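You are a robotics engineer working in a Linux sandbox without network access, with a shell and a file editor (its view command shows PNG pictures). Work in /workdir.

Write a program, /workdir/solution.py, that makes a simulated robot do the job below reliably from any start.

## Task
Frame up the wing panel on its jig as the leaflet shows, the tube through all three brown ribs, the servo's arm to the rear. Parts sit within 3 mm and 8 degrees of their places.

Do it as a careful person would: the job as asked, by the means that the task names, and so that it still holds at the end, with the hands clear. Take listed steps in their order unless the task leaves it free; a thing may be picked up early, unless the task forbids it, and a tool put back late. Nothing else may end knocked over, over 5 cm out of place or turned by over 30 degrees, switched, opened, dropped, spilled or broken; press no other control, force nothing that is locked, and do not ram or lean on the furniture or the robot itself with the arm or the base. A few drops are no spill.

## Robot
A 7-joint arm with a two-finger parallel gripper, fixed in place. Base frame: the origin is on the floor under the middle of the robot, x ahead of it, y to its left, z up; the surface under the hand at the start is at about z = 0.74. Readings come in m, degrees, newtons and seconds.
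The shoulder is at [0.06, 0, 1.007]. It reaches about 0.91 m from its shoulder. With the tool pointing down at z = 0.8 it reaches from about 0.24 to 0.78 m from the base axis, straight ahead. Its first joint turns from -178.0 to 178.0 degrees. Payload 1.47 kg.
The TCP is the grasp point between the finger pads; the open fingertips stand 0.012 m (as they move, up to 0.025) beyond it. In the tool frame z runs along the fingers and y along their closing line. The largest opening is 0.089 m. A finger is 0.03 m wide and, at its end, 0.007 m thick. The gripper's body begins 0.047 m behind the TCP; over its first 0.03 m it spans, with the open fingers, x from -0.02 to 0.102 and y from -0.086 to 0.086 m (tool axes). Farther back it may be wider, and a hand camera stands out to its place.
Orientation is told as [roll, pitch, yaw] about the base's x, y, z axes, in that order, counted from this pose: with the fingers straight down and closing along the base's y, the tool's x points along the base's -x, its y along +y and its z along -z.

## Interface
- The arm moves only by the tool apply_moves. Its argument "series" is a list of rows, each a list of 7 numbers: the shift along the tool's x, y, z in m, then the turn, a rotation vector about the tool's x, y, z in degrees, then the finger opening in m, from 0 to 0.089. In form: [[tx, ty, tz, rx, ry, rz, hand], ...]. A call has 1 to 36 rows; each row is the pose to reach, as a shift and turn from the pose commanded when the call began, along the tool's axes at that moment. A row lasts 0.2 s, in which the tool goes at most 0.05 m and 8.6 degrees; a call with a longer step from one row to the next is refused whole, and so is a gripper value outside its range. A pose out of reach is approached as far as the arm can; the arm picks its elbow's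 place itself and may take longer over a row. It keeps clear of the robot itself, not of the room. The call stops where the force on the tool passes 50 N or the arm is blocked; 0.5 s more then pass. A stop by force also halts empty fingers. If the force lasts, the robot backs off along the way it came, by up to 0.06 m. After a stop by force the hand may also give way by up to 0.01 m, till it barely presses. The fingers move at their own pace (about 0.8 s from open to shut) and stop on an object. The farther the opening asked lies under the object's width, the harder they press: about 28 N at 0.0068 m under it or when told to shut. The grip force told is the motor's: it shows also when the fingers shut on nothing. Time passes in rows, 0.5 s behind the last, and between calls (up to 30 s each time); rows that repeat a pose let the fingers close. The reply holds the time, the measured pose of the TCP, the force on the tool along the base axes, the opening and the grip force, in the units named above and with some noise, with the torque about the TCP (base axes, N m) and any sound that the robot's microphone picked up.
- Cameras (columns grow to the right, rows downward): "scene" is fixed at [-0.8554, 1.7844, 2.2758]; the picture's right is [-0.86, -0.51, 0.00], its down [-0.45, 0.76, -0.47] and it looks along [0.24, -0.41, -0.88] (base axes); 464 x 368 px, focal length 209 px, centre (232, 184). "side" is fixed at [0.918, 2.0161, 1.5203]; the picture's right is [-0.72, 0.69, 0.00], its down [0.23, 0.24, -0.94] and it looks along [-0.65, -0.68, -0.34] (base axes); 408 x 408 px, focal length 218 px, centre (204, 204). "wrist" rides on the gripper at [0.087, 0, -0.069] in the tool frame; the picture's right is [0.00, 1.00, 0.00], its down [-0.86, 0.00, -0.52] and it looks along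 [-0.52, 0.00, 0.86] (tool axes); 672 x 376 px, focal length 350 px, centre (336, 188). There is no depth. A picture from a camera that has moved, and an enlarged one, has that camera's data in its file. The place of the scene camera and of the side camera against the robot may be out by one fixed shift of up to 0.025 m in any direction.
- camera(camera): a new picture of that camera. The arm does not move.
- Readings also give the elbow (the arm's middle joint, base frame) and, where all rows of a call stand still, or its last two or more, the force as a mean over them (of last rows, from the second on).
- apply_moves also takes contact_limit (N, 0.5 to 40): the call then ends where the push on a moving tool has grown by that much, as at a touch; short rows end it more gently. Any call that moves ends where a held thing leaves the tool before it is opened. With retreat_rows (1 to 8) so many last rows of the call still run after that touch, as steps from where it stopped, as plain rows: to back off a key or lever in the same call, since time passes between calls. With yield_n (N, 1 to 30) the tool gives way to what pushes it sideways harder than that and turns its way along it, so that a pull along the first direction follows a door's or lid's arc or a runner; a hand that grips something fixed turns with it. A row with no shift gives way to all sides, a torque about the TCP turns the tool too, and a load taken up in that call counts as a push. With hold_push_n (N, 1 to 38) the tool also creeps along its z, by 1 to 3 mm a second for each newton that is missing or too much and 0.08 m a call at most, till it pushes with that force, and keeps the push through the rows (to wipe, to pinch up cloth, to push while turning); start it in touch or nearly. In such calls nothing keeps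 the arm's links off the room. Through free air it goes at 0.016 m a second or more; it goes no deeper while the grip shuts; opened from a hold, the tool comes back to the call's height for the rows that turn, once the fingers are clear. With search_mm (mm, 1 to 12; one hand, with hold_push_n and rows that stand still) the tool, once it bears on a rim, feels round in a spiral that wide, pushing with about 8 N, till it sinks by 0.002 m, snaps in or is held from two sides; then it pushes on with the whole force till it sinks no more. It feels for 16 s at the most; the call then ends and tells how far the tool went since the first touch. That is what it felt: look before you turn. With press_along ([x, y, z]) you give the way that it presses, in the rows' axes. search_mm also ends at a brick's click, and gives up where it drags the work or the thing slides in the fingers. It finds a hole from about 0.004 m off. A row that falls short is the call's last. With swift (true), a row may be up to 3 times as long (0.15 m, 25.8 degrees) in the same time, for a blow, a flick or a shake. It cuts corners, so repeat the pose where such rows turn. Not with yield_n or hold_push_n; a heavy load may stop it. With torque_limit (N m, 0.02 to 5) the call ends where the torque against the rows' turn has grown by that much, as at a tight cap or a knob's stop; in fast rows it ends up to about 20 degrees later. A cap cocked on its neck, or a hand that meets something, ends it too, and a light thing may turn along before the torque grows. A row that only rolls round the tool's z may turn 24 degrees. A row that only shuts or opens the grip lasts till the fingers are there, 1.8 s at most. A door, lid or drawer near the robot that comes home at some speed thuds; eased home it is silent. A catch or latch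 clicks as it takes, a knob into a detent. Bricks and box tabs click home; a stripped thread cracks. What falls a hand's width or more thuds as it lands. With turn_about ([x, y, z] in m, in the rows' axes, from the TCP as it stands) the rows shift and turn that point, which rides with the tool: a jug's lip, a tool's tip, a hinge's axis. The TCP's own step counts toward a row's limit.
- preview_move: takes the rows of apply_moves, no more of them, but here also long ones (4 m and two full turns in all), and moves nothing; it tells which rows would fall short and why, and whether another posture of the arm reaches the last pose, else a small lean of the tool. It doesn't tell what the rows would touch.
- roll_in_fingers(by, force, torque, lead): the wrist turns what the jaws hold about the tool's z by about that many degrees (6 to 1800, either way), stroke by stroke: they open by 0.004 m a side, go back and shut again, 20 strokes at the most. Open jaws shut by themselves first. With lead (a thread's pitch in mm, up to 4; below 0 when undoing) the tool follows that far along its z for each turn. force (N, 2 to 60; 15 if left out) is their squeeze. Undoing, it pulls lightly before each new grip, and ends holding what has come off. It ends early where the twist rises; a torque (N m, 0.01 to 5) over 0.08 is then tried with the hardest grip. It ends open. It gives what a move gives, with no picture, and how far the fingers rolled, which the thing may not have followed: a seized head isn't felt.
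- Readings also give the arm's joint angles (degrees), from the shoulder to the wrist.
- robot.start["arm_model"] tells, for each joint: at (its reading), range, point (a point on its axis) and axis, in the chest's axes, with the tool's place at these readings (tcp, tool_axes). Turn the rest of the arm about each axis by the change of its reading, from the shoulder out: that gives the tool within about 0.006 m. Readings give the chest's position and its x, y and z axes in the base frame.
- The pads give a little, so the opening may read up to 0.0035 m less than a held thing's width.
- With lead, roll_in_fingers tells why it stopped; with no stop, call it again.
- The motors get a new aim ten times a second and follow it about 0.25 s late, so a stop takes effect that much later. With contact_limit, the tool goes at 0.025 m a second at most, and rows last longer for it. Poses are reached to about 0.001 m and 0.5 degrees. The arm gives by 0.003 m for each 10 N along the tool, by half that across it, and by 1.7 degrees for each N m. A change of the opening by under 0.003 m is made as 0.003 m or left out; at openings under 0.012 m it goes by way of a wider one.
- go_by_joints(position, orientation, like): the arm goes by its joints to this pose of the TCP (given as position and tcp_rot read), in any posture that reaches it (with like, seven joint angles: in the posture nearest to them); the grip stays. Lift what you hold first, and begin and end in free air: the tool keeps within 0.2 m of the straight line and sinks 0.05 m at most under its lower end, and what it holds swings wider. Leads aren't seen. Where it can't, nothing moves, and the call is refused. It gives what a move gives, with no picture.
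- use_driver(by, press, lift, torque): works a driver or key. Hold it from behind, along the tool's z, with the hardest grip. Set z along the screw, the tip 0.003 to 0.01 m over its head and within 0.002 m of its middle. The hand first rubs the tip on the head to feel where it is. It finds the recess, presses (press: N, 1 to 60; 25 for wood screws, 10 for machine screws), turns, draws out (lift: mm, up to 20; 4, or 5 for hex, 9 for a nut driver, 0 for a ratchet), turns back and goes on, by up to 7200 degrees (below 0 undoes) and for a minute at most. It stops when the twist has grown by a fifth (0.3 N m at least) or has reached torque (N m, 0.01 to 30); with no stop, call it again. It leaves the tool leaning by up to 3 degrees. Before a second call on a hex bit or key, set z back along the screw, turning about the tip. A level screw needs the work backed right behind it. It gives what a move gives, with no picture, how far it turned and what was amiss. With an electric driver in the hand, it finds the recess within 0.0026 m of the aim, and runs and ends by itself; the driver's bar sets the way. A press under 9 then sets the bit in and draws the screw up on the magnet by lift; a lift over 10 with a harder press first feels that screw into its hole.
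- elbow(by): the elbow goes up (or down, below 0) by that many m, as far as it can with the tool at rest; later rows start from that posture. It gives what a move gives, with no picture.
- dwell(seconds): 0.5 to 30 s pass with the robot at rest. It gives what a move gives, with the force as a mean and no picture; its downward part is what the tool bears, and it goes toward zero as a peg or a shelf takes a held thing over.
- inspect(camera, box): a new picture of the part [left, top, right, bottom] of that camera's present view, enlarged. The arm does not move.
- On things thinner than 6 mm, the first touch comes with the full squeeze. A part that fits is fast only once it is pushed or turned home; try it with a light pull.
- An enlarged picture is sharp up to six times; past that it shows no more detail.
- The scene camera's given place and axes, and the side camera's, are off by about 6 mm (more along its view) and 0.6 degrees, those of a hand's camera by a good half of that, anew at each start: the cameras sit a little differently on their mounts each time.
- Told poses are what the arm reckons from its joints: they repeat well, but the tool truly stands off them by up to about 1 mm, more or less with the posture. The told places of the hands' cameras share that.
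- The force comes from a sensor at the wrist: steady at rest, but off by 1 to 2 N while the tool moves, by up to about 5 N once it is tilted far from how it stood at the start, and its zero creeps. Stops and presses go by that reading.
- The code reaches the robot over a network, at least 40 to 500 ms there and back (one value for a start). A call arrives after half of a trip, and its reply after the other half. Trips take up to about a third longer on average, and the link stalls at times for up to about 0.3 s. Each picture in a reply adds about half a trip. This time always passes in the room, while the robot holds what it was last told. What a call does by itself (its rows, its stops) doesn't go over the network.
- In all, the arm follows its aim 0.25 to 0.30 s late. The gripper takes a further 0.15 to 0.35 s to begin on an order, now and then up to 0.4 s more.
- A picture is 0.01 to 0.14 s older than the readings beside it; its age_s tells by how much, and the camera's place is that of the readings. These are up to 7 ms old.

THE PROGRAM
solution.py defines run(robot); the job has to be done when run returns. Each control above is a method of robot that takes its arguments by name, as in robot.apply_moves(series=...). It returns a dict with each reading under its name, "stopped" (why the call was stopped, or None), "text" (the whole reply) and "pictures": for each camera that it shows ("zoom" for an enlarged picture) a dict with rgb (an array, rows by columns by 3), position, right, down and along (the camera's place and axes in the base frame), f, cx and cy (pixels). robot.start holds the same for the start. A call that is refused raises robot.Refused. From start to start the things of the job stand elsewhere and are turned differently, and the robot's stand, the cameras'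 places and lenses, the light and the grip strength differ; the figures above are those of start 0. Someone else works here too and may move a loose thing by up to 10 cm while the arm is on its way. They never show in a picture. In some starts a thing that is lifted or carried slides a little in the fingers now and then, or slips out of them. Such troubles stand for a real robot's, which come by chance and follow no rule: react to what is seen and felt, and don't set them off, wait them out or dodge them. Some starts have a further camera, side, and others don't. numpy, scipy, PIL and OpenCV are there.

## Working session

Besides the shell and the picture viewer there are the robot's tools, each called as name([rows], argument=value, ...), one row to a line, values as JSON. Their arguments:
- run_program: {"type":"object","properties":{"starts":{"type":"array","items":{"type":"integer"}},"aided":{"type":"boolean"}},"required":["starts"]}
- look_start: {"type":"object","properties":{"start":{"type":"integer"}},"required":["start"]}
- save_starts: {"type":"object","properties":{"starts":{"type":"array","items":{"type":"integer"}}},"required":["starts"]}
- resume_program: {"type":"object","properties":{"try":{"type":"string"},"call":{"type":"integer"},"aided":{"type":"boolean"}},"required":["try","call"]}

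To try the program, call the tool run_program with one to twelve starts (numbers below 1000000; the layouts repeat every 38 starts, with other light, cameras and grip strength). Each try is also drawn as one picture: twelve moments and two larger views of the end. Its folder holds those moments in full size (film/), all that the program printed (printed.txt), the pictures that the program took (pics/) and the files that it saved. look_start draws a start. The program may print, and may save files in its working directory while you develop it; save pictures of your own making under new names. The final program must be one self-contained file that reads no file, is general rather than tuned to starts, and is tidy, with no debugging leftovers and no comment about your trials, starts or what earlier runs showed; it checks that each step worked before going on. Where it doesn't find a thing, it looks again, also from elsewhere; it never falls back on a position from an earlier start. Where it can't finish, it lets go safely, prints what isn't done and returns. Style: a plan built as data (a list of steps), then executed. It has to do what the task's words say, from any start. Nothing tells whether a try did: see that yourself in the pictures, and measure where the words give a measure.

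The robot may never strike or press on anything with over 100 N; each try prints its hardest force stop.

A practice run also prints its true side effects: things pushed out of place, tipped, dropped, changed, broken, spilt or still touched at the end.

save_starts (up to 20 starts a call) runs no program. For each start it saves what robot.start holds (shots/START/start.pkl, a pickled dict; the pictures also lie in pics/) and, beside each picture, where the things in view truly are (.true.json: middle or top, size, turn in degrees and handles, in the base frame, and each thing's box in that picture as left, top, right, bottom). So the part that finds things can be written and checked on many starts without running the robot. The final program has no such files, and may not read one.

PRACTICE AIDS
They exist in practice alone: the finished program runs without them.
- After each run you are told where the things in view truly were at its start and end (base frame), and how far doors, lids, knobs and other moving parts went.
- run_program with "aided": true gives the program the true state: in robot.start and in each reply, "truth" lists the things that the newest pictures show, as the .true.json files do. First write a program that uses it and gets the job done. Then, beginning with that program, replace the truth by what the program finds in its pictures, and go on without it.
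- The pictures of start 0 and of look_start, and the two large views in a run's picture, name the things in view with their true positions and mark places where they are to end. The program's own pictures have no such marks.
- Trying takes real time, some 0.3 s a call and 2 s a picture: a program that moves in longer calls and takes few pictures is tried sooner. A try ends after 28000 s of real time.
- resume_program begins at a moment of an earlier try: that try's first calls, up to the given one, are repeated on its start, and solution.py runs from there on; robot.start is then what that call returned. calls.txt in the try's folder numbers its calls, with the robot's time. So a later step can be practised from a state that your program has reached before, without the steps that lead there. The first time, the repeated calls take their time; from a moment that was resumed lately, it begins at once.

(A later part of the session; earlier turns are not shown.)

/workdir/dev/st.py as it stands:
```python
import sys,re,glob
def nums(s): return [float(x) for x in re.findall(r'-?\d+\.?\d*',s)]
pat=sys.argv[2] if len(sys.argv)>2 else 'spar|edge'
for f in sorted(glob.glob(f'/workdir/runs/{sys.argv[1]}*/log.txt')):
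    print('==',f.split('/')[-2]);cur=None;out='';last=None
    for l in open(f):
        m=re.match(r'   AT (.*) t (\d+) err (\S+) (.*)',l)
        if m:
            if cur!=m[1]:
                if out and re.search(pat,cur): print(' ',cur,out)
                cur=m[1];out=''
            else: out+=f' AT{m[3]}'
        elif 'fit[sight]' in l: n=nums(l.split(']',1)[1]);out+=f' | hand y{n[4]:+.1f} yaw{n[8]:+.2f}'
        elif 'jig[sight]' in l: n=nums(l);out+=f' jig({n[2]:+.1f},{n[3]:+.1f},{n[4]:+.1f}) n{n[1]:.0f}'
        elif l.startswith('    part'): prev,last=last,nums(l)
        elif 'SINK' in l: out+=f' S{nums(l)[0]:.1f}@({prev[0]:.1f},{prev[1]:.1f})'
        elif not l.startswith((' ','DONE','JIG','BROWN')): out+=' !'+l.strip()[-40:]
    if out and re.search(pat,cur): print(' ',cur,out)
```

run_program(starts=[0,6,10,8,99,9,61,300,301,302,303,304])

```text
start 0: the program ran to its end; ended at 571 s after 416 calls; force stops 0; side effects: none; picture: runs/029_start0/film.png
truly, at the start (base frame, m): tall slotted spar middle [0.5, -0.316, 0.757], turned 0.0 degrees; root rib middle [0.411, 0.248, 0.761], turned -90.0 degrees; root rib middle [0.576, 0.211, 0.761], turned -90.0 degrees; root rib middle [0.411, 0.137, 0.761], turned -90.0 degrees; wing rib middle [0.411, 0.285, 0.761], turned -90.0 degrees; wing rib middle [0.411, 0.211, 0.761], turned -90.0 degrees; wing rib middle [0.411, 0.174, 0.761], turned -90.0 degrees; wing rib middle [0.576, 0.285, 0.761], turned -90.0 degrees; wing rib middle [0.576, 0.248, 0.761], turned -90.0 degrees; wing rib middle [0.576, 0.174, 0.761], turned -90.0 degrees; carbon joiner tube middle [0.37, 0.02, 0.761], turned -90.0 degrees; carbon top spar middle [0.5, -0.384, 0.762], turned 0.0 degrees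; leading edge strip middle [0.5, -0.418, 0.766], turned 0.0 degrees; trailing edge strip middle [0.5, -0.464, 0.763], turned 0.0 degrees; sunscreen middle [0.365, 0.535, 0.781], turned -100.0 degrees; wing jig middle [0.52, -0.09, 0.759], turned -90.0 degrees
truly, at the end (base frame, m): tall slotted spar middle [0.484, -0.09, 0.769], turned 90.0 degrees; root rib middle [0.576, 0.213, 0.761], turned -90.0 degrees; root rib middle [0.411, 0.137, 0.761], turned -90.0 degrees; wing rib middle [0.411, 0.285, 0.761], turned -90.0 degrees; wing rib middle [0.516, -0.21, 0.773], turned -90.0 degrees; wing rib middle [0.576, 0.285, 0.761], turned -90.0 degrees; wing rib middle [0.516, -0.25, 0.773], turned -90.0 degrees; carbon joiner tube middle [0.37, 0.02, 0.761], turned -90.0 degrees; servo mount middle [0.335, -0.135, 0.759], turned -105.0 degrees; wing servo middle [0.384, -0.258, 0.764], turned 70.0 degrees; carbon top spar middle [0.5, -0.384, 0.762], turned 0.0 degrees; leading edge strip middle [0.5, -0.418, 0.766], turned 0.0 degrees; trailing edge strip middle [0.5, -0.464, 0.763], turned 0.0 degrees; green kit board middle [0.5, -0.09, 0.751], turned -90.0 degrees; wing jig middle [0.52, -0.09, 0.759], turned -90.0 degrees; wing panel leaflet middle [0.811, -0.043, 0.873], turned -88.0 degrees
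toppled tall spar -1 [   2.   19.    0.   -0.   -0. -110.]
toppled pale rib at -160 mm 1 [-150. -110.  -12.    0.    0.  126.]
toppled pale rib at -120 mm -1 [ -4.  60.  16.   0.   0. -10.]

start 6: the program ran to its end; ended at 656 s after 385 calls; force stops 0; side effects: none; picture: runs/029_start6/film.png
truly, at the start (base frame, m): tall slotted spar middle [0.55, -0.366, 0.757], turned 0.0 degrees; low slotted spar middle [0.55, -0.4, 0.755], turned 0.0 degrees; root rib middle [0.461, 0.198, 0.761], turned -90.0 degrees; root rib middle [0.626, 0.161, 0.761], turned -90.0 degrees; root rib middle [0.461, 0.087, 0.761], turned -90.0 degrees; wing rib middle [0.461, 0.235, 0.761], turned -90.0 degrees; wing rib middle [0.461, 0.161, 0.761], turned -90.0 degrees; wing rib middle [0.461, 0.124, 0.761], turned -90.0 degrees; wing rib middle [0.626, 0.235, 0.761], turned -90.0 degrees; wing rib middle [0.626, 0.198, 0.761], turned -90.0 degrees; wing rib middle [0.626, 0.124, 0.761], turned -90.0 degrees; carbon joiner tube middle [0.42, -0.03, 0.761], turned -90.0 degrees; servo mount middle [0.381, -0.22, 0.759], turned -170.0 degrees; wing servo middle [0.415, -0.314, 0.764], turned -111.0 degrees; carbon top spar middle [0.55, -0.434, 0.762], turned 0.0 degrees; leading edge strip middle [0.55, -0.468, 0.766], turned 0.0 degrees
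truly, at the end (base frame, m): tall slotted spar middle [0.534, -0.14, 0.769], turned -90.0 degrees; low slotted spar middle [0.604, -0.14, 0.767], turned -90.0 degrees; root rib middle [0.461, 0.198, 0.761], turned -90.0 degrees; root rib middle [0.626, 0.161, 0.761], turned -90.0 degrees; root rib middle [0.461, 0.087, 0.761], turned -90.0 degrees; wing rib middle [0.461, 0.235, 0.761], turned -90.0 degrees; wing rib middle [0.461, 0.161, 0.761], turned -90.0 degrees; wing rib middle [0.566, -0.259, 0.773], turned -90.0 degrees; wing rib middle [0.626, 0.235, 0.761], turned -90.0 degrees; wing rib middle [0.626, 0.198, 0.761], turned -90.0 degrees; wing rib middle [0.566, -0.3, 0.773], turned -90.0 degrees; carbon joiner tube middle [0.42, -0.03, 0.761], turned -90.0 degrees; servo mount middle [0.381, -0.221, 0.759], turned -170.0 degrees; wing servo middle [0.415, -0.314, 0.764], turned -111.0 degrees; carbon top spar middle [0.55, -0.434, 0.762], turned 0.0 degrees; leading edge strip middle [0.55, -0.468, 0.766], turned 0.0 degrees
toppled tall spar 1 [  0. -10.   0.   0.   0. -50.]
toppled pale rib at -160 mm 1 [-4. 60. 16.  0.  0. 10.]

start 10: the program ran to its end; ended at 874 s after 673 calls; force stops 0; side effects: none; picture: runs/029_start10/film.png
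truly, at the start (base frame, m): tall slotted spar middle [0.55, -0.166, 0.757], turned 0.0 degrees; low slotted spar middle [0.55, -0.2, 0.755], turned 0.0 degrees; root rib middle [0.461, 0.398, 0.761], turned -90.0 degrees; root rib middle [0.626, 0.361, 0.761], turned -90.0 degrees; root rib middle [0.461, 0.287, 0.761], turned -90.0 degrees; wing rib middle [0.461, 0.435, 0.761], turned -90.0 degrees; wing rib middle [0.461, 0.361, 0.761], turned -90.0 degrees; wing rib middle [0.461, 0.324, 0.761], turned -90.0 degrees; wing rib middle [0.626, 0.435, 0.761], turned -90.0 degrees; wing rib middle [0.626, 0.398, 0.761], turned -90.0 degrees; wing rib middle [0.626, 0.324, 0.761], turned -90.0 degrees; carbon joiner tube middle [0.42, 0.17, 0.761], turned -90.0 degrees; servo mount middle [0.415, 0.021, 0.759], turned 0.0 degrees; wing servo middle [0.418, -0.07, 0.764], turned -90.0 degrees; carbon top spar middle [0.55, -0.234, 0.762], turned 0.0 degrees; leading edge strip middle [0.55, -0.268, 0.766], turned 0.0 degrees
truly, at the end (base frame, m): tall slotted spar middle [0.562, -0.166, 0.757], turned 0.0 degrees; low slotted spar middle [0.55, -0.2, 0.755], turned 0.0 degrees; root rib middle [0.461, 0.398, 0.761], turned -90.0 degrees; root rib middle [0.626, 0.361, 0.761], turned -90.0 degrees; root rib middle [0.461, 0.287, 0.761], turned -90.0 degrees; wing rib middle [0.461, 0.435, 0.761], turned -90.0 degrees; wing rib middle [0.461, 0.361, 0.761], turned -90.0 degrees; wing rib middle [0.461, 0.324, 0.761], turned -90.0 degrees; wing rib middle [0.626, 0.435, 0.761], turned -90.0 degrees; wing rib middle [0.626, 0.398, 0.761], turned -90.0 degrees; wing rib middle [0.626, 0.324, 0.761], turned -90.0 degrees; carbon joiner tube middle [0.42, 0.17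, 0.761], turned -90.0 degrees; servo mount middle [0.415, 0.02, 0.759], turned 0.0 degrees; wing servo middle [0.418, -0.07, 0.764], turned -90.0 degrees; carbon top spar middle [0.55, -0.234, 0.762], turned 0.0 degrees; leading edge strip middle [0.55, -0.268, 0.766], turned 0.0 degrees
toppled tall spar 1 [  7. -10.   0.   0.   0. -78.]
tall spar: it does not go into its place
tall spar: it does not go into its place
tall spar: it does not go into its place
tall spar: it does not go into its place
FAILED tall spar it does not sit in its place

start 8: the program ran to its end; ended at 1111 s after 812 calls; force stops 0; side effects: none; picture: runs/029_start8/film.png
truly, at the start (base frame, m): tall slotted spar middle [0.6, -0.316, 0.757], turned 0.0 degrees; low slotted spar middle [0.6, -0.35, 0.755], turned 0.0 degrees; root rib middle [0.511, 0.248, 0.761], turned -90.0 degrees; root rib middle [0.676, 0.211, 0.761], turned -90.0 degrees; root rib middle [0.511, 0.137, 0.761], turned -90.0 degrees; wing rib middle [0.511, 0.285, 0.761], turned -90.0 degrees; wing rib middle [0.511, 0.211, 0.761], turned -90.0 degrees; wing rib middle [0.511, 0.174, 0.761], turned -90.0 degrees; wing rib middle [0.676, 0.285, 0.761], turned -90.0 degrees; wing rib middle [0.676, 0.248, 0.761], turned -90.0 degrees; wing rib middle [0.676, 0.174, 0.761], turned -90.0 degrees; carbon joiner tube middle [0.47, 0.02, 0.761], turned -90.0 degrees; servo mount middle [0.456, -0.159, 0.759], turned -139.0 degrees; wing servo middle [0.461, -0.247, 0.764], turned 46.0 degrees; carbon top spar middle [0.6, -0.384, 0.762], turned 0.0 degrees; leading edge strip middle [0.6, -0.418, 0.766], turned 0.0 degrees
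truly, at the end (base frame, m): tall slotted spar middle [0.584, -0.09, 0.769], turned -90.0 degrees; low slotted spar middle [0.654, -0.091, 0.767], turned -90.0 degrees; root rib middle [0.616, 0.069, 0.773], turned -90.0 degrees; root rib middle [0.616, 0.029, 0.773], turned -90.0 degrees; root rib middle [0.616, -0.011, 0.773], turned -90.0 degrees; wing rib middle [0.616, -0.05, 0.773], turned -90.0 degrees; wing rib middle [0.616, -0.171, 0.773], turned -90.0 degrees; wing rib middle [0.616, -0.211, 0.773], turned -90.0 degrees; wing rib middle [0.616, -0.091, 0.773], turned -90.0 degrees; wing rib middle [0.616, -0.131, 0.773], turned -90.0 degrees; wing rib middle [0.616, -0.25, 0.773], turned -90.0 degrees; carbon top spar middle [0.583, -0.092, 0.783], turned -90.0 degrees; leading edge strip middle [0.548, -0.09, 0.768], turned -90.0 degrees; trailing edge strip middle [0.691, -0.09, 0.765], turned -90.0 degrees; green kit board middle [0.6, -0.09, 0.751], turned -90.0 degrees; wing jig middle [0.62, -0.091, 0.759], turned -90.0 degrees
The wing panel is framed up.

start 99: the program ran to its end; ended at 1482 s after 942 calls; force stops 0; side effects: none; picture: runs/029_start99/film.png
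truly, at the start (base frame, m): tall slotted spar middle [0.65, -0.316, 0.757], turned 0.0 degrees; low slotted spar middle [0.65, -0.35, 0.755], turned 0.0 degrees; root rib middle [0.726, 0.211, 0.761], turned -90.0 degrees; root rib middle [0.561, 0.137, 0.761], turned -90.0 degrees; wing rib middle [0.726, 0.174, 0.761], turned -90.0 degrees; carbon joiner tube middle [0.52, 0.02, 0.761], turned -90.0 degrees; servo mount middle [0.478, -0.127, 0.759], turned -80.0 degrees; wing servo middle [0.534, -0.228, 0.764], turned 135.0 degrees; carbon top spar middle [0.65, -0.384, 0.762], turned 0.0 degrees; leading edge strip middle [0.65, -0.418, 0.766], turned 0.0 degrees; trailing edge strip middle [0.65, -0.464, 0.763], turned 0.0 degrees; green kit board middle [0.65, -0.09, 0.751], turned -90.0 degrees
truly, at the end (base frame, m): tall slotted spar middle [0.633, -0.09, 0.769], turned -90.0 degrees; root rib middle [0.665, 0.071, 0.773], turned -90.0 degrees; root rib middle [0.665, 0.03, 0.773], turned -90.0 degrees; root rib middle [0.665, -0.01, 0.773], turned -90.0 degrees; wing rib middle [0.665, -0.05, 0.773], turned -90.0 degrees; wing rib middle [0.665, -0.17, 0.773], turned -90.0 degrees; wing rib middle [0.665, -0.21, 0.773], turned -90.0 degrees; wing rib middle [0.665, -0.09, 0.773], turned -90.0 degrees; wing rib middle [0.665, -0.13, 0.773], turned -90.0 degrees; wing rib middle [0.665, -0.25, 0.773], turned -90.0 degrees; leading edge strip middle [0.597, -0.089, 0.768], turned -90.0 degrees; trailing edge strip middle [0.74, -0.089, 0.765], turned -90.0 degrees; green kit board middle [0.65, -0.09, 0.751], turned -90.0 degrees; wing jig middle [0.669, -0.09, 0.759], turned -90.0 degrees; wing panel leaflet middle [0.964, -0.047, 0.873], turned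 -94.0 degrees
servo mount: it is not between the fingers
servo: it does not go into its place
The wing panel is framed up.

start 9: the program ran to its end; ended at 1044 s after 810 calls; force stops 0; side effects: none; picture: runs/029_start9/film.png
truly, at the start (base frame, m): tall slotted spar middle [0.55, -0.216, 0.757], turned 0.0 degrees; low slotted spar middle [0.55, -0.25, 0.755], turned 0.0 degrees; root rib middle [0.461, 0.237, 0.761], turned -90.0 degrees; wing rib middle [0.461, 0.385, 0.761], turned -90.0 degrees; wing rib middle [0.461, 0.311, 0.761], turned -90.0 degrees; carbon joiner tube middle [0.42, 0.12, 0.761], turned -90.0 degrees; servo mount middle [0.382, 0.037, 0.759], turned 2.0 degrees; carbon top spar middle [0.55, -0.284, 0.762], turned 0.0 degrees; leading edge strip middle [0.55, -0.318, 0.766], turned 0.0 degrees; trailing edge strip middle [0.55, -0.364, 0.763], turned 0.0 degrees; wing jig middle [0.57, 0.01, 0.759], turned -90.0 degrees; green kit board middle [0.55, 0.01, 0.751], turned -90.0 degrees
truly, at the end (base frame, m): tall slotted spar middle [0.534, 0.009, 0.769], turned -90.0 degrees; low slotted spar middle [0.604, 0.01, 0.767], turned -90.0 degrees; root rib middle [0.566, 0.169, 0.773], turned -90.0 degrees; root rib middle [0.566, 0.13, 0.773], turned -90.0 degrees; root rib middle [0.566, 0.089, 0.773], turned -90.0 degrees; wing rib middle [0.566, 0.049, 0.773], turned -90.0 degrees; wing rib middle [0.566, -0.071, 0.773], turned -90.0 degrees; wing rib middle [0.566, -0.111, 0.773], turned -90.0 degrees; wing rib middle [0.566, 0.01, 0.773], turned -89.0 degrees; wing rib middle [0.566, -0.031, 0.773], turned -90.0 degrees; wing rib middle [0.566, -0.151, 0.773], turned -90.0 degrees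; carbon top spar middle [0.534, 0.01, 0.783], turned -90.0 degrees; leading edge strip middle [0.498, 0.01, 0.768], turned -90.0 degrees; trailing edge strip middle [0.641, 0.009, 0.765], turned -90.0 degrees; green kit board middle [0.55, 0.01, 0.751], turned -90.0 degrees; wing jig middle [0.57, 0.01, 0.759], turned -90.0 degrees
The wing panel is framed up.

start 61: the program ran to its end; ended at 1298 s after 895 calls; force stops 0; side effects: none; picture: runs/029_start61/film.png
truly, at the start (base frame, m): tall slotted spar middle [0.65, -0.316, 0.757], turned 0.0 degrees; low slotted spar middle [0.65, -0.35, 0.755], turned 0.0 degrees; root rib middle [0.561, 0.248, 0.761], turned -90.0 degrees; root rib middle [0.726, 0.211, 0.761], turned -90.0 degrees; root rib middle [0.561, 0.137, 0.761], turned -90.0 degrees; wing rib middle [0.561, 0.285, 0.761], turned -90.0 degrees; wing rib middle [0.561, 0.211, 0.761], turned -90.0 degrees; wing rib middle [0.561, 0.174, 0.761], turned -90.0 degrees; wing rib middle [0.726, 0.285, 0.761], turned -90.0 degrees; wing rib middle [0.726, 0.248, 0.761], turned -90.0 degrees; wing rib middle [0.726, 0.174, 0.761], turned -90.0 degrees; carbon joiner tube middle [0.52, 0.02, 0.761], turned -90.0 degrees; servo mount middle [0.478, -0.127, 0.759], turned -80.0 degrees; wing servo middle [0.534, -0.228, 0.764], turned 135.0 degrees; carbon top spar middle [0.65, -0.384, 0.762], turned 0.0 degrees; leading edge strip middle [0.65, -0.418, 0.766], turned 0.0 degrees
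truly, at the end (base frame, m): tall slotted spar middle [0.634, -0.09, 0.769], turned -90.0 degrees; low slotted spar middle [0.704, -0.09, 0.767], turned -90.0 degrees; root rib middle [0.665, 0.07, 0.773], turned -90.0 degrees; root rib middle [0.665, 0.03, 0.773], turned -90.0 degrees; root rib middle [0.665, -0.01, 0.773], turned -90.0 degrees; wing rib middle [0.665, -0.05, 0.773], turned -90.0 degrees; wing rib middle [0.666, -0.17, 0.773], turned -90.0 degrees; wing rib middle [0.666, -0.21, 0.773], turned -90.0 degrees; wing rib middle [0.665, -0.09, 0.773], turned -90.0 degrees; wing rib middle [0.665, -0.13, 0.773], turned -90.0 degrees; wing rib middle [0.666, -0.25, 0.773], turned -90.0 degrees; carbon top spar middle [0.633, -0.088, 0.783], turned -90.0 degrees; leading edge strip middle [0.598, -0.091, 0.768], turned -90.0 degrees; trailing edge strip middle [0.741, -0.09, 0.765], turned -90.0 degrees; green kit board middle [0.65, -0.09, 0.751], turned -90.0 degrees; wing jig middle [0.67, -0.09, 0.759], turned -90.0 degrees
tube: it does not go through the ribs
The wing panel is framed up.

start 300: the program ran to its end; ended at 1032 s after 762 calls; force stops 0; side effects: none; picture: runs/029_start300/film.png
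truly, at the start (base frame, m): tall slotted spar middle [0.6, -0.316, 0.757], turned 0.0 degrees; low slotted spar middle [0.6, -0.35, 0.755], turned 0.0 degrees; root rib middle [0.511, 0.248, 0.761], turned -90.0 degrees; root rib middle [0.676, 0.211, 0.761], turned -90.0 degrees; root rib middle [0.511, 0.137, 0.761], turned -90.0 degrees; wing rib middle [0.511, 0.285, 0.761], turned -90.0 degrees; wing rib middle [0.511, 0.211, 0.761], turned -90.0 degrees; wing rib middle [0.511, 0.174, 0.761], turned -90.0 degrees; wing rib middle [0.676, 0.285, 0.761], turned -90.0 degrees; wing rib middle [0.676, 0.248, 0.761], turned -90.0 degrees; wing rib middle [0.676, 0.174, 0.761], turned -90.0 degrees; carbon joiner tube middle [0.47, 0.02, 0.761], turned -90.0 degrees; carbon top spar middle [0.6, -0.384, 0.762], turned 0.0 degrees; leading edge strip middle [0.6, -0.418, 0.766], turned 0.0 degrees; trailing edge strip middle [0.6, -0.464, 0.763], turned 0.0 degrees; sunscreen middle [0.465, 0.535, 0.781], turned -100.0 degrees
truly, at the end (base frame, m): tall slotted spar middle [0.583, -0.09, 0.769], turned -90.0 degrees; root rib middle [0.615, 0.07, 0.773], turned -90.0 degrees; root rib middle [0.615, 0.03, 0.773], turned -90.0 degrees; root rib middle [0.615, -0.01, 0.773], turned -90.0 degrees; wing rib middle [0.615, -0.05, 0.773], turned -90.0 degrees; wing rib middle [0.615, -0.17, 0.773], turned -90.0 degrees; wing rib middle [0.615, -0.21, 0.773], turned -90.0 degrees; wing rib middle [0.615, -0.09, 0.773], turned -90.0 degrees; wing rib middle [0.615, -0.13, 0.773], turned -90.0 degrees; wing rib middle [0.615, -0.25, 0.773], turned -90.0 degrees; carbon top spar middle [0.582, -0.089, 0.783], turned -90.0 degrees; leading edge strip middle [0.547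, -0.09, 0.768], turned -90.0 degrees; trailing edge strip middle [0.69, -0.09, 0.765], turned -90.0 degrees; green kit board middle [0.6, -0.09, 0.751], turned -90.0 degrees; wing jig middle [0.619, -0.09, 0.759], turned -90.0 degrees
The wing panel is framed up.

start 301: the program ran to its end; ended at 1008 s after 788 calls; force stops 0; side effects: none; picture: runs/029_start301/film.png
truly, at the start (base frame, m): tall slotted spar middle [0.6, -0.216, 0.757], turned 0.0 degrees; low slotted spar middle [0.6, -0.25, 0.755], turned 0.0 degrees; root rib middle [0.511, 0.348, 0.761], turned -90.0 degrees; root rib middle [0.676, 0.311, 0.761], turned -90.0 degrees; root rib middle [0.511, 0.237, 0.761], turned -90.0 degrees; wing rib middle [0.511, 0.385, 0.761], turned -90.0 degrees; wing rib middle [0.511, 0.311, 0.761], turned -90.0 degrees; wing rib middle [0.511, 0.274, 0.761], turned -90.0 degrees; wing rib middle [0.676, 0.385, 0.761], turned -90.0 degrees; wing rib middle [0.676, 0.274, 0.761], turned -90.0 degrees; carbon joiner tube middle [0.47, 0.12, 0.761], turned -90.0 degrees; servo mount middle [0.413, 0.013, 0.757], turned -158.0 degrees; wing servo middle [0.425, 0.096, 0.764], turned -20.0 degrees; carbon top spar middle [0.6, -0.284, 0.762], turned 0.0 degrees; leading edge strip middle [0.6, -0.318, 0.766], turned 0.0 degrees; trailing edge strip middle [0.6, -0.364, 0.763], turned 0.0 degrees
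truly, at the end (base frame, m): tall slotted spar middle [0.584, 0.01, 0.769], turned -90.0 degrees; low slotted spar middle [0.654, 0.01, 0.767], turned -90.0 degrees; root rib middle [0.615, 0.17, 0.773], turned -90.0 degrees; root rib middle [0.615, 0.129, 0.773], turned -90.0 degrees; root rib middle [0.615, 0.089, 0.773], turned -90.0 degrees; wing rib middle [0.615, 0.049, 0.773], turned -90.0 degrees; wing rib middle [0.615, -0.071, 0.773], turned -90.0 degrees; wing rib middle [0.615, -0.11, 0.773], turned -90.0 degrees; wing rib middle [0.615, 0.01, 0.773], turned -90.0 degrees; wing rib middle [0.615, -0.03, 0.773], turned -90.0 degrees; wing rib middle [0.615, -0.15, 0.773], turned -90.0 degrees; servo mount middle [0.618, -0.052, 0.771], turned -90.0 degrees; carbon top spar middle [0.583, 0.009, 0.783], turned -90.0 degrees; leading edge strip middle [0.548, 0.01, 0.768], turned -90.0 degrees; trailing edge strip middle [0.691, 0.009, 0.765], turned -90.0 degrees; green kit board middle [0.6, 0.01, 0.751], turned -90.0 degrees
The wing panel is framed up.

start 302: the program ran to its end; ended at 1193 s after 761 calls; force stops 0; side effects: none; picture: runs/029_start302/film.png
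truly, at the start (base frame, m): tall slotted spar middle [0.6, -0.216, 0.757], turned 0.0 degrees; low slotted spar middle [0.6, -0.25, 0.755], turned 0.0 degrees; root rib middle [0.511, 0.348, 0.761], turned -90.0 degrees; root rib middle [0.676, 0.311, 0.761], turned -90.0 degrees; root rib middle [0.511, 0.237, 0.761], turned -90.0 degrees; wing rib middle [0.511, 0.385, 0.761], turned -90.0 degrees; wing rib middle [0.511, 0.311, 0.761], turned -90.0 degrees; wing rib middle [0.511, 0.274, 0.761], turned -90.0 degrees; wing rib middle [0.676, 0.348, 0.761], turned -90.0 degrees; wing rib middle [0.676, 0.274, 0.761], turned -90.0 degrees; carbon joiner tube middle [0.47, 0.12, 0.761], turned -90.0 degrees; servo mount middle [0.422, -0.007, 0.759], turned 27.0 degrees; wing servo middle [0.473, -0.144, 0.764], turned 29.0 degrees; carbon top spar middle [0.6, -0.284, 0.762], turned 0.0 degrees; leading edge strip middle [0.6, -0.318, 0.766], turned 0.0 degrees; trailing edge strip middle [0.6, -0.364, 0.763], turned 0.0 degrees
truly, at the end (base frame, m): tall slotted spar middle [0.583, 0.009, 0.769], turned -90.0 degrees; root rib middle [0.615, 0.169, 0.773], turned -89.0 degrees; root rib middle [0.615, 0.129, 0.773], turned -89.0 degrees; root rib middle [0.615, 0.089, 0.773], turned -90.0 degrees; wing rib middle [0.615, 0.05, 0.773], turned -90.0 degrees; wing rib middle [0.615, -0.071, 0.773], turned -90.0 degrees; wing rib middle [0.615, -0.111, 0.773], turned -90.0 degrees; wing rib middle [0.615, 0.01, 0.773], turned -90.0 degrees; wing rib middle [0.615, -0.031, 0.773], turned -90.0 degrees; wing rib middle [0.615, -0.151, 0.773], turned -90.0 degrees; leading edge strip middle [0.547, 0.009, 0.768], turned -90.0 degrees; trailing edge strip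 middle [0.69, 0.009, 0.765], turned -90.0 degrees; green kit board middle [0.6, 0.01, 0.751], turned -90.0 degrees; wing jig middle [0.619, 0.01, 0.759], turned -90.0 degrees; wing panel leaflet middle [0.901, -0.05, 0.873], turned -91.0 degrees
The wing panel is framed up.

start 303: the program ran to its end; ended at 1029 s after 810 calls; force stops 0; side effects: none; picture: runs/029_start303/film.png
truly, at the start (base frame, m): tall slotted spar middle [0.6, -0.316, 0.757], turned 0.0 degrees; low slotted spar middle [0.6, -0.35, 0.755], turned 0.0 degrees; root rib middle [0.511, 0.248, 0.761], turned -90.0 degrees; root rib middle [0.676, 0.211, 0.761], turned -90.0 degrees; root rib middle [0.511, 0.137, 0.761], turned -90.0 degrees; wing rib middle [0.511, 0.285, 0.761], turned -90.0 degrees; wing rib middle [0.511, 0.211, 0.761], turned -90.0 degrees; wing rib middle [0.511, 0.174, 0.761], turned -90.0 degrees; wing rib middle [0.676, 0.285, 0.761], turned -90.0 degrees; wing rib middle [0.676, 0.248, 0.761], turned -90.0 degrees; wing rib middle [0.676, 0.174, 0.761], turned -90.0 degrees; carbon joiner tube middle [0.47, 0.02, 0.761], turned -90.0 degrees; servo mount middle [0.468, -0.174, 0.759], turned -71.0 degrees; wing servo middle [0.447, -0.262, 0.764], turned 62.0 degrees; carbon top spar middle [0.6, -0.384, 0.762], turned 0.0 degrees; leading edge strip middle [0.6, -0.418, 0.766], turned 0.0 degrees
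truly, at the end (base frame, m): tall slotted spar middle [0.583, -0.091, 0.769], turned -90.0 degrees; low slotted spar middle [0.653, -0.09, 0.767], turned -90.0 degrees; root rib middle [0.615, 0.069, 0.773], turned -90.0 degrees; root rib middle [0.615, 0.029, 0.773], turned -90.0 degrees; root rib middle [0.615, -0.011, 0.773], turned -90.0 degrees; wing rib middle [0.615, -0.051, 0.773], turned -90.0 degrees; wing rib middle [0.615, -0.17, 0.773], turned -90.0 degrees; wing rib middle [0.615, -0.211, 0.773], turned -90.0 degrees; wing rib middle [0.615, -0.091, 0.773], turned -90.0 degrees; wing rib middle [0.615, -0.131, 0.773], turned -90.0 degrees; wing rib middle [0.615, -0.251, 0.773], turned -90.0 degrees; carbon top spar middle [0.583, -0.092, 0.783], turned -90.0 degrees; leading edge strip middle [0.548, -0.09, 0.768], turned -90.0 degrees; trailing edge strip middle [0.691, -0.09, 0.765], turned -90.0 degrees; green kit board middle [0.6, -0.09, 0.751], turned -90.0 degrees; wing jig middle [0.62, -0.09, 0.759], turned -90.0 degrees
The wing panel is framed up.

start 304: the program ran to its end; ended at 1171 s after 859 calls; force stops 0; side effects: none; picture: runs/029_start304/film.png
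truly, at the start (base frame, m): tall slotted spar middle [0.5, -0.316, 0.757], turned 0.0 degrees; low slotted spar middle [0.5, -0.35, 0.755], turned 0.0 degrees; root rib middle [0.576, 0.211, 0.761], turned -90.0 degrees; root rib middle [0.411, 0.137, 0.761], turned -90.0 degrees; wing rib middle [0.411, 0.211, 0.761], turned -90.0 degrees; wing rib middle [0.411, 0.174, 0.761], turned -90.0 degrees; wing rib middle [0.576, 0.285, 0.761], turned -90.0 degrees; wing rib middle [0.576, 0.248, 0.761], turned -90.0 degrees; wing rib middle [0.576, 0.174, 0.761], turned -90.0 degrees; wing servo middle [0.384, -0.258, 0.764], turned 70.0 degrees; carbon top spar middle [0.5, -0.384, 0.762], turned 0.0 degrees; leading edge strip middle [0.5, -0.418, 0.766], turned 0.0 degrees; trailing edge strip middle [0.5, -0.464, 0.763], turned 0.0 degrees; wing jig middle [0.52, -0.09, 0.759], turned -90.0 degrees; green kit board middle [0.5, -0.09, 0.751], turned -90.0 degrees; wing panel leaflet middle [0.811, -0.043, 0.873], turned -88.0 degrees
truly, at the end (base frame, m): root rib middle [0.515, 0.07, 0.773], turned -90.0 degrees; root rib middle [0.515, 0.03, 0.773], turned -90.0 degrees; root rib middle [0.515, -0.01, 0.773], turned -90.0 degrees; wing rib middle [0.515, -0.049, 0.773], turned -90.0 degrees; wing rib middle [0.515, -0.17, 0.773], turned -90.0 degrees; wing rib middle [0.515, -0.209, 0.773], turned -90.0 degrees; wing rib middle [0.515, -0.09, 0.773], turned -89.0 degrees; wing rib middle [0.515, -0.129, 0.773], turned -90.0 degrees; wing rib middle [0.515, -0.249, 0.773], turned -89.0 degrees; leading edge strip middle [0.447, -0.09, 0.768], turned -90.0 degrees; green kit board middle [0.5, -0.09, 0.751], turned -90.0 degrees; wing jig middle [0.519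, -0.089, 0.759], turned -90.0 degrees; teal mailer front wall middle [0.627, -0.09, 0.596], turned to 0.0 degrees (shut 90.0, open 0.0); wing panel leaflet middle [0.811, -0.043, 0.873], turned -88.0 degrees
truly, parts that move: teal mailer front wall turns from 90 (shut) to 0 (open) degrees: 0 at the start, 0 to 0 on the way, 0 at the end
The wing panel is framed up.
```

```bash
cd /workdir; grep -v -E '^\s+(part|tips)   ' runs/029_start10/log.txt | cut -c1-160 | head -90; python3 dev/st.py 029 'top spar|servo'
```

```text
JIG [569.78  58.36 761.32  -0.05   0.14  -0.05] [-2.59 -1.23  1.71 -0.17  0.01 -0.14] [0.93 1.   1.09]
BROWN [array([-109.,  227.]), array([ 56., 301.]), array([-109.,  338.])]
   fit[measure] n16 0.96 657 [ 0.53  0.22  0.15 -0.04 -0.08  0.03] 
   AT tall spar t 52 err 226.9 [ -19.83 -226.01  -11.45   -0.08   -0.06    0.01] 
   GRASP [-20.   0.   3.] yaw 0 (0, 14)
   fit[take] n17 1.00 437 [ 0.    0.19  0.01  0.02  0.   -0.06] 
    tips c [ -39.87 -224.75   -3.6 ] F [-0.1  -0.2   0.1   0.04 -0.04  0.02] w 13.7 
    tips c [ -38.65 -226.05   -9.3 ] F [ 0.   -0.2   0.2   0.03  0.    0.01] w 13.7 
toppled tall spar 1 [  7. -10.   0.   0.   0. -78.]
   fit[measure] n21 0.55 210 [ 1.34  0.22  6.62 30.86 -1.74 -0.67] 
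   fit[search] 0.45 564 [-12.42  11.14  -6.73 -10.41  -1.51 -79.24]
   fit[search] 0.89 1103 [ -6.58   8.75  -8.46  12.22  -1.56 -79.22]
   fit[search] 0.87 1470 [  7.26  -5.52   3.92  75.78  -1.68 -79.19]
   fit[search] 0.92 1496 [  4.53   9.61   8.67 101.97  -1.52 -79.21]
   fit[search] 0.91 1515 [  7.94  -8.3    9.13 102.01  -1.5  -79.21]
   fit[search] 0.85 1420 [  3.37  14.92   3.35  76.07  -1.67 -79.19]
   fit[search] 0.84 1400 [  2.06  21.78   3.14  76.09  -1.67 -79.19]
   fit[search] 0.85 1408 [  1.68  22.9    2.42  71.6   -1.65 -79.19]
   fit[measure] n29 0.85 432 [ 0.12 -0.14 -0.17  0.33 -0.02 -0.16] 
   AT tall spar t 106 err 38.6 [  4.72   9.33   8.89 102.36  -1.34 -79.22] 
   fit[measure] n37 0.86 426 [ 0.13  0.1  -0.05 -0.28 -0.01 -0.04] 
   GRASP [-26.   -4.5   8. ] yaw 0 (0, np.float64(27.0))
   fit[take] n38 0.96 262 [ 0.   -0.01 -0.21  0.   -0.    0.01] 
    tips c [-6.82 28.95  7.66] F [ 0.   -0.1  -0.2   0.03  0.01  0.02] w 26.9 
    tips c [-6.6  27.9   2.76] F [-0.1  -0.2  -0.4   0.04  0.01  0.02] w 26.9 
    part c [ -20.74 -217.72    2.41] F [ 0.2  -0.05 -0.23  0.01  0.02  0.  ] w 16.0 
   SINK -3.2
    tips c [ -45.42 -225.94  -11.97] F [-0.42 -0.04  0.44  0.02 -0.03  0.  ] w 19.1 stopped in row 4: the force on the tool changed by as much a
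    tips c [ -45.93 -215.64  -11.66] F [ 0.29 -0.07 -0.14  0.03  0.05  0.  ] w 19.1 
    tips c [ -45.52 -222.74  -10.87] F [-0.11 -0.12 -0.1   0.01 -0.04  0.  ] w 19.1 
    tips c [ -45.63 -216.44  -10.76] F [-0.05  0.03 -0.08 -0.01  0.    0.  ] w 19.1 
    tips c [ -45.43 -216.34  -11.86] F [-0.03  0.25  0.17 -0.01 -0.01  0.  ] w 18.9 
    tips c [ -44.52 -223.14  -10.96] F [0.01 0.57 0.07 0.05 0.   0.01] w 19.1 
    tips c [ -45.93 -215.74  -11.96] F [ 0.15 -0.07  0.02  0.01  0.03  0.  ] w 18.9 
   fit[measure] n42 0.87 431 [ 0.81  0.29  0.08  0.05 -0.16  0.04] 
   AT tall spar t 188 err 217.5 [ -19.21 -216.54  -11.05   -0.14   -0.09    0.02] 
   GRASP [-20.   0.   3.] yaw 0 (0, 14)
   fit[take] n43 0.99 505 [ 0.    0.03  0.01  0.05  0.01 -0.09] 
    tips c [ -38.69 -216.17   -3.6 ] F [ 0.1   0.1  -0.3  -0.02  0.02  0.  ] w 14.7 
    tips c [ -39.22 -215.78  -10.  ] F [ 0.1   0.4  -0.1  -0.07  0.01  0.01] w 14.7 
   fit[sight] n44 1.00 164 [ 0.   -0.68  0.    0.   -0.   -0.05] 
   jig[sight] 0.92 365 [ 0.14  0.27 -0.24  0.01  0.03  0.01]
    part c [-36.16  -0.18  14.16] F [-0.05 -0.01  0.14 -0.02 -0.04 -0.01] w 2.7 
    part c [-35.55   0.07  11.89] F [-0.03 -0.01  0.03 -0.05 -0.01  0.  ] w 2.7 
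   SINK 4.1
   RUB free
tall spar: it does not go into its place
    part c [ -19.83 -226.     -8.06] F [0.34 0.07 1.28 0.02 0.14 0.  ] w 2.7 
   SINK -0.8
   fit[measure] n48 0.87 437 [ 0.3  -0.56  1.02 -0.37 -0.09  0.04] 
   AT tall spar t 343 err 227.6 [ -20.85 -226.79  -11.33   -0.03   -0.19   -0.04] 
   GRASP [-20.   0.   3.] yaw 0 (0, 14)
   fit[take] n49 1.00 429 [0.   0.01 0.01 0.02 0.   0.01] 
    tips c [ -40.22 -226.31   -3.01] F [ 0.2   0.    0.4   0.01  0.04 -0.01] w 14.7 
    tips c [ -40.61 -226.21   -9.41] F [ 0.3   0.   -0.1   0.01  0.04  0.  ] w 14.7 
   fit[sight] n50 1.00 164 [ 0.   -0.66  0.   -0.   -0.   -0.07] 
   jig[sight] 0.94 370 [ 0.3   0.73 -0.43 -0.01  0.02  0.02]
    part c [-35.84   0.11  13.41] F [ 0.27  0.18 -0.17 -0.04  0.02  0.01] w 2.7 
    part c [-35.54   1.08  12.09] F [ 0.15  0.2  -0.17 -0.01  0.01  0.01] w 2.7 
   SINK 4.4
   RUB free
tall spar: it does not go into its place
    part c [ -19.72 -226.05   -9.4 ] F [ 0.   -0.04  0.71  0.02  0.06  0.03] w 2.7 
   SINK -0.2
   fit[measure] n54 0.87 439 [ 0.63 -0.42  0.34 -0.21 -0.14  0.49] 
   AT tall spar t 492 err 227.5 [ -20.43 -226.65  -11.47   -0.06   -0.1     0.33] 
   GRASP [-20.   0.   3.] yaw 0 (0, 14)
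   fit[take] n55 0.95 461 [ 0.   -0.01  0.01  0.06  0.   -0.06] 
    tips c [ -39.78 -226.74   -2.91] F [ 0.4   0.   -0.1   0.    0.07  0.  ] w 14.7 
    tips c [ -39.78 -225.99   -9.01] F [ 0.    0.2   0.1  -0.04 -0.01  0.  ] w 14.7 
   fit[sight] n56 1.00 165 [ 0.   -0.67  0.    0.   -0.   -0.06] 
   jig[sight] 0.93 370 [ 0.62  0.52 -0.42 -0.01  0.02  0.02]
    part c [-35.12  -0.11  13.6 ] F [-0.36 -0.06  0.    0.11 -0.08  0.02] w 2.7 
    part c [-34.76   0.08  13.3 ] F [-0.48 -0.01  3.53  0.01 -0.02 -0.01] w 2.7 
   SINK 13.7
   RUB drops
   SINK 12.4
   RUB free
tall spar: it does not go into its place
    part c [ -19.4  -225.66   -4.44] F [-0.39 -0.34  0.96  0.04 -0.05 -0.01] w 2.7 stopped in row 13: the force on the tool changed by as much 
   SINK 7.1
   fit[measure] n60 0.88 446 [-0.45 -0.6  -7.17 -0.12 -0.03  0.08] 
   AT tall spar t 712 err 227.4 [ -20.27 -226.58  -11.45   -0.12    0.05    0.3 ] 
   GRASP [-20.   0.   3.] yaw 0 (0, 14)
   fit[take] n61 0.95 450 [ 0.   -0.21  0.01  0.02  0.01 -0.07] 
    tips c [ -40.81 -226.14   -3.81] F [-0.3  -0.3   0.1   0.05 -0.03  0.01] w 14.7 
    tips c [ -40.69 -226.24   -9.91] F [-0.3  -0.1   0.1   0.01 -0.04  0.01] w 14.7 
   fit[sight] n62 1.00 164 [ 0.   -0.67  0.    0.   -0.   -0.05] 
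   jig[sight] 0.93 370 [-0.01  0.56 -0.24 -0.01  0.03 -0.09]
    part c [-35.44  -0.55  14.01] F [-0.04 -0.1  -0.05  0.01 -0.03  0.01] w 2.7 
== 029_start0
== 029_start10
== 029_start300
  servo mount  | hand y-0.3 yaw+0.39 jig(-1.1,+0.1,-0.6) n201 S0.1@(-1.6,-59.6) AT1.9
  servo  | hand y+0.8 yaw+0.11 jig(-1.1,+0.1,-0.7) n158 S0.5@(-3.0,-59.0) AT1.5
  top spar  | hand y+0.9 yaw-0.01 jig(-0.7,-0.0,-0.6) n90 S0.8@(-36.4,0.1) AT1.7 !The wing panel is framed up.
== 029_start301
  servo mount  | hand y+0.1 yaw-0.73 jig(+0.1,+0.0,-0.8) n165 S0.3@(-0.8,-59.7) AT2.0
  servo  | hand y-0.8 yaw-0.02 jig(+0.2,+0.2,-0.0) n111 S-0.2@(-2.8,-61.8) AT0.3
  top spar  | hand y-0.9 yaw+0.00 jig(-0.0,+0.0,-0.8) n86 S0.3@(-36.2,0.3) AT1.4 !The wing panel is framed up.
== 029_start302
  servo mount  | hand y-0.4 yaw+0.29 jig(-0.6,-0.6,-0.3) n220 S-0.2@(-1.6,-61.1) AT1.6
  servo  | hand y-0.3 yaw-0.08 jig(-0.4,-0.8,-0.1) n150 S0.1@(-2.9,-62.4) AT1.3
  top spar  | hand y-0.2 yaw-0.08 jig(-0.5,-0.2,-0.7) n115 S0.7@(-36.6,-0.3) AT1.7 !The wing panel is framed up.
== 029_start303
  servo mount  | hand y+1.6 yaw-0.12 jig(-0.6,-0.3,-0.7) n238 S0.7@(-1.1,-60.5) AT2.0
  servo  | hand y+0.8 yaw-0.15 jig(+0.1,+0.2,+1.2) n177 S8.8@(-1.0,-62.0) S-0.2@(0.1,-61.0) AT1.7
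  top spar  | hand y-0.8 yaw-0.02 jig(+0.3,-0.0,+0.7) n86 S-0.3@(-35.9,0.1) AT2.1 !The wing panel is framed up.
== 029_start304
  servo mount  | hand y-0.2 yaw+0.18 jig(-0.4,-0.4,-0.9) n179 S-0.1@(-1.3,-60.5) AT1.1
  servo  | hand y-0.2 yaw-0.04 jig(-0.7,+0.2,-0.7) n103 S0.5@(-3.5,-60.3) AT2.0
  top spar  | hand y-0.3 yaw+0.05 jig(-0.8,+0.0,-0.9) n105 S1.0@(-36.4,0.2) AT2.1 !The wing panel is framed up.
== 029_start6
== 029_start61
  servo mount  | hand y-0.7 yaw+0.30 jig(-0.5,-0.0,-0.5) n174 S0.6@(-0.5,-59.8) AT1.7
  servo  | hand y+0.6 yaw+0.02 jig(-0.4,-0.1,-0.5) n117 S0.5@(-1.1,-59.1) AT1.7
  top spar  | hand y+0.6 yaw+0.01 jig(-0.0,-0.2,-0.7) n133 S2.2@(-36.4,-0.3) AT1.8 !The wing panel is framed up.
== 029_start8
  servo mount  | hand y+0.5 yaw-0.11 jig(-0.4,-0.0,-0.3) n180 S-0.8@(-1.9,-59.5) AT1.0
  servo  | hand y-0.9 yaw+0.04 jig(-0.5,-0.0,-0.7) n155 S0.0@(-2.4,-60.2) AT1.4
  top spar  | hand y-0.8 yaw-0.05 jig(-0.4,+0.0,-1.2) n119 S0.9@(-36.4,-0.4) AT1.3 !The wing panel is framed up.
== 029_start9
  servo mount  | hand y+1.0 yaw+0.29 jig(-0.7,-0.3,-0.6) n212 S-0.3@(-0.9,-60.3) AT1.3
  servo  S0.8@(-168.4,-9.7) AT183.9 S3.1@(-169.9,-9.9) AT177.5 | hand y-0.3 yaw-0.04 jig(-0.4,-0.6,-0.6) n121 S8.6@(0.7,-60.8) S8.6@(1.2,-61.1) S-0.2@(-0.7,-60.0) AT1.0
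  top spar  | hand y-0.2 yaw-0.03 jig(-0.1,-0.0,-1.0) n103 S0.5@(-36.8,0.2) AT0.8 !The wing panel is framed up.
== 029_start99
  servo mount  !rvo mount: it is not between the fingers AT194.6 | hand y-0.9 yaw-0.19 jig(-0.7,-0.0,-0.6) n165 S0.3@(-1.3,-60.0) AT1.6
  servo  | hand y-0.1 yaw+0.01 jig(-0.7,+0.5,-0.4) n94 S15.5@(-2.9,-59.3) S15.3@(-1.1,-60.8) S15.5@(-2.5,-58.3) S15.7@(-3.2,-59.7) S15.5@(-2.4,-60.3) S15.7@(-3.0,-59.7) S15.6@(-1.8,-60.0) S15.5@(-2.2,-59.5) S15.6@(-2.2,-58.5) S15.4@(-3.3,-59.0) S15.8@(-4.0,-59.4) S15.5@(-3.3,-60.5) S15.2@(-3.4,-60.7) S15.3@(-1.8,-60.2) !servo: it does not go into its place S4.4@(-132.4,-136.5) AT149.7 | hand y-0.2 yaw-0.08 jig(-0.4,+0.5,-0.5) n94 S0.6@(-3.4,-59.0) AT1.4
  top spar  | hand y-0.0 yaw-0.11 jig(-0.3,+0.8,-0.5) n106 S0.1@(-36.0,1.4) AT1.1 !The wing panel is framed up.
```

```bash
cd /workdir; for s in 0 6; do echo == $s; grep -E 'AT |toppled|w [0-9.]+ $' runs/029_start$s/log.txt | grep -E 'AT|toppled' | cut -c1-160; done; grep -h 'AT top spar' runs/029*/log.txt
```

```text
== 0
   AT tall spar t 51 err 226.9 [ -19.98 -226.04  -11.07   -0.05   -0.02   -0.05] 
toppled tall spar -1 [   2.   19.    0.   -0.   -0. -110.]
   AT tall spar t 109 err 39.0 [   2.41  -10.41    8.7   102.66    1.17 -109.08] 
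   AT tall spar t 189 err 217.3 [ -20.5  -216.42  -11.31   -0.07   -0.02    0.03] 
   AT tall spar t 248 err 0.5 [-36.14  -0.3    0.43   0.32  -0.16 -89.95] [ 0.3  -0.14  0.43  0.32 -0.16  0.05]
   AT low spar t 258 err 266.0 [ -19.78 -260.22  -11.09    0.08   -0.27   -0.03] 
   AT low spar t 323 err 0.6 [ 34.13  -0.19   0.57   1.11   0.13 -89.98] [0.19 0.13 0.57 1.11 0.13 0.02]
   AT pale rib at -160 mm t 328 err 428.3 [ 56.31 263.83 -11.19  -0.14  -0.12  -0.01] 
toppled pale rib at -160 mm 1 [-150. -110.  -12.    0.    0.  126.]
   AT pale rib at -160 mm t 380 err 154.8 [-157.52 -112.08   -7.45   92.56   -1.28  124.62] 
   AT pale rib at -160 mm t 448 err 437.3 [ 55.28 273.11 -11.09  -0.14  -0.08  -0.01] 
   AT pale rib at -160 mm t 492 err 1.1 [  -4.31 -159.23    0.8     0.27   -0.09   -0.02] [-0.31  0.77  0.8   0.27 -0.09 -0.02]
   AT pale rib at -120 mm t 497 err 398.2 [-108.31  264.13  -10.99   -0.12   -0.25   -0.11] 
toppled pale rib at -120 mm -1 [ -4.  60.  16.   0.   0. -10.]
   AT pale rib at -120 mm t 524 err 181.1 [ -4.54  58.03  10.96 -12.84   0.3  -10.7 ] 
   AT pale rib at -120 mm t 566 err 0.9 [  -3.35 -119.73    0.52   -0.29   -0.24   -0.11] [ 0.65  0.27  0.52 -0.29 -0.24 -0.11]
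== 6
   AT tall spar t 68 err 227.0 [ -19.96 -226.15  -11.65   -0.19    0.03    0.05] 
toppled tall spar 1 [  0. -10.   0.   0.   0. -50.]
   AT tall spar t 137 err 36.3 [ -9.6  -20.1    0.38 -77.94   0.03 -50.39] 
   AT tall spar t 241 err 217.1 [ -22.47 -216.39  -11.63   -0.09    0.06   -0.01] 
   AT tall spar t 322 err 0.7 [-36.13  -0.45   0.51   0.58   0.06 -89.99] [ 0.45 -0.13  0.51  0.58  0.06  0.01]
   AT low spar t 335 err 266.4 [ -19.74 -260.63  -11.5    -0.06    0.11    0.01] 
   AT low spar t 466 err 0.5 [ 34.17   0.05   0.47   1.36  -0.   -90.02] [-0.05  0.17  0.47  1.36 -0.   -0.02]
   AT pale rib at -160 mm t 473 err 428.0 [ 56.43 263.58 -11.85   0.01  -0.03  -0.05] 
toppled pale rib at -160 mm 1 [-4. 60. 16.  0.  0. 10.]
   AT pale rib at -160 mm t 526 err 215.0 [-1.74 62.77 12.79 40.66  1.43  8.9 ] 
   AT pale rib at -160 mm t 582 err 0.7 [  -4.52 -160.45   -0.07    0.33   -0.01    0.03] [-0.52 -0.45 -0.07  0.33 -0.01  0.03]
   AT pale rib at -120 mm t 589 err 398.6 [-108.27  264.55  -11.24   -0.04    0.02   -0.12] 
   AT pale rib at -120 mm t 648 err 0.3 [  -3.65 -119.83    0.14   -0.28   -0.63   -0.19] [ 0.35  0.17  0.14 -0.28 -0.63 -0.2 ]
   AT top spar t 979 err 295.1 [ -20.21 -293.95   -1.52    0.     -0.05   -0.08] 
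   AT top spar t 1025 err 1.7 [-36.99   1.29  19.49  -0.04  -0.2  -90.05] [-1.29 -0.99  0.49 -0.04 -0.2  -0.05]
   AT top spar t 957 err 294.6 [ -19.82 -293.45   -1.69    0.05   -0.28   -0.05] 
   AT top spar t 1000 err 1.4 [-37.04  -0.91  19.14   0.03   0.08 -90.01] [ 0.91 -1.04  0.14  0.03  0.08 -0.01]
   AT top spar t 1130 err 294.7 [ -19.69 -293.54   -2.09    0.07    0.02    0.09] 
   AT top spar t 1184 err 1.7 [-37.06  -1.25  19.3    0.02  -0.07 -90.04] [ 1.25 -1.06  0.3   0.02 -0.07 -0.04]
   AT top spar t 980 err 295.9 [ -19.26 -294.74   -1.16   -0.     -0.01   -0.15] 
   AT top spar t 1023 err 2.1 [-37.36  -1.59  19.01   0.05   0.05 -90.1 ] [ 1.59 -1.36  0.01  0.05  0.05 -0.1 ]
   AT top spar t 1121 err 295.3 [ -19.73 -294.16   -1.79    0.01   -0.07   -0.06] 
   AT top spar t 1164 err 2.1 [-36.81  -1.86  19.54   0.03  -0.18 -90.1 ] [ 1.86 -0.81  0.54  0.03 -0.18 -0.1 ]
   AT top spar t 1241 err 294.7 [ -19.72 -293.58   -1.09    0.     -0.05   -0.08] 
   AT top spar t 1291 err 1.8 [-36.74   1.54  19.48  -0.07   0.18 -89.91] [-1.54 -0.74  0.48 -0.07  0.18  0.09]
   AT top spar t 1057 err 294.7 [ -20.25 -293.6    -1.54   -0.05    0.02    0.1 ] 
   AT top spar t 1104 err 1.3 [-36.51  -1.16  19.36  -0.1   -0.11 -90.01] [ 1.16 -0.51  0.36 -0.1  -0.11 -0.01]
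   AT top spar t 996 err 295.1 [ -19.38 -293.88   -1.57   -0.02    0.1    -0.08] 
   AT top spar t 1037 err 0.8 [-36.47   0.55  19.34  -0.01   0.06 -90.16] [-0.55 -0.47  0.34 -0.01  0.06 -0.16]
   AT top spar t 1420 err 295.7 [ -19.47 -294.51   -1.78   -0.      0.09    0.02] 
   AT top spar t 1474 err 1.1 [-37.04  -0.32  19.3   -0.07  -0.16 -90.04] [ 0.32 -1.04  0.3  -0.07 -0.16 -0.04]
```

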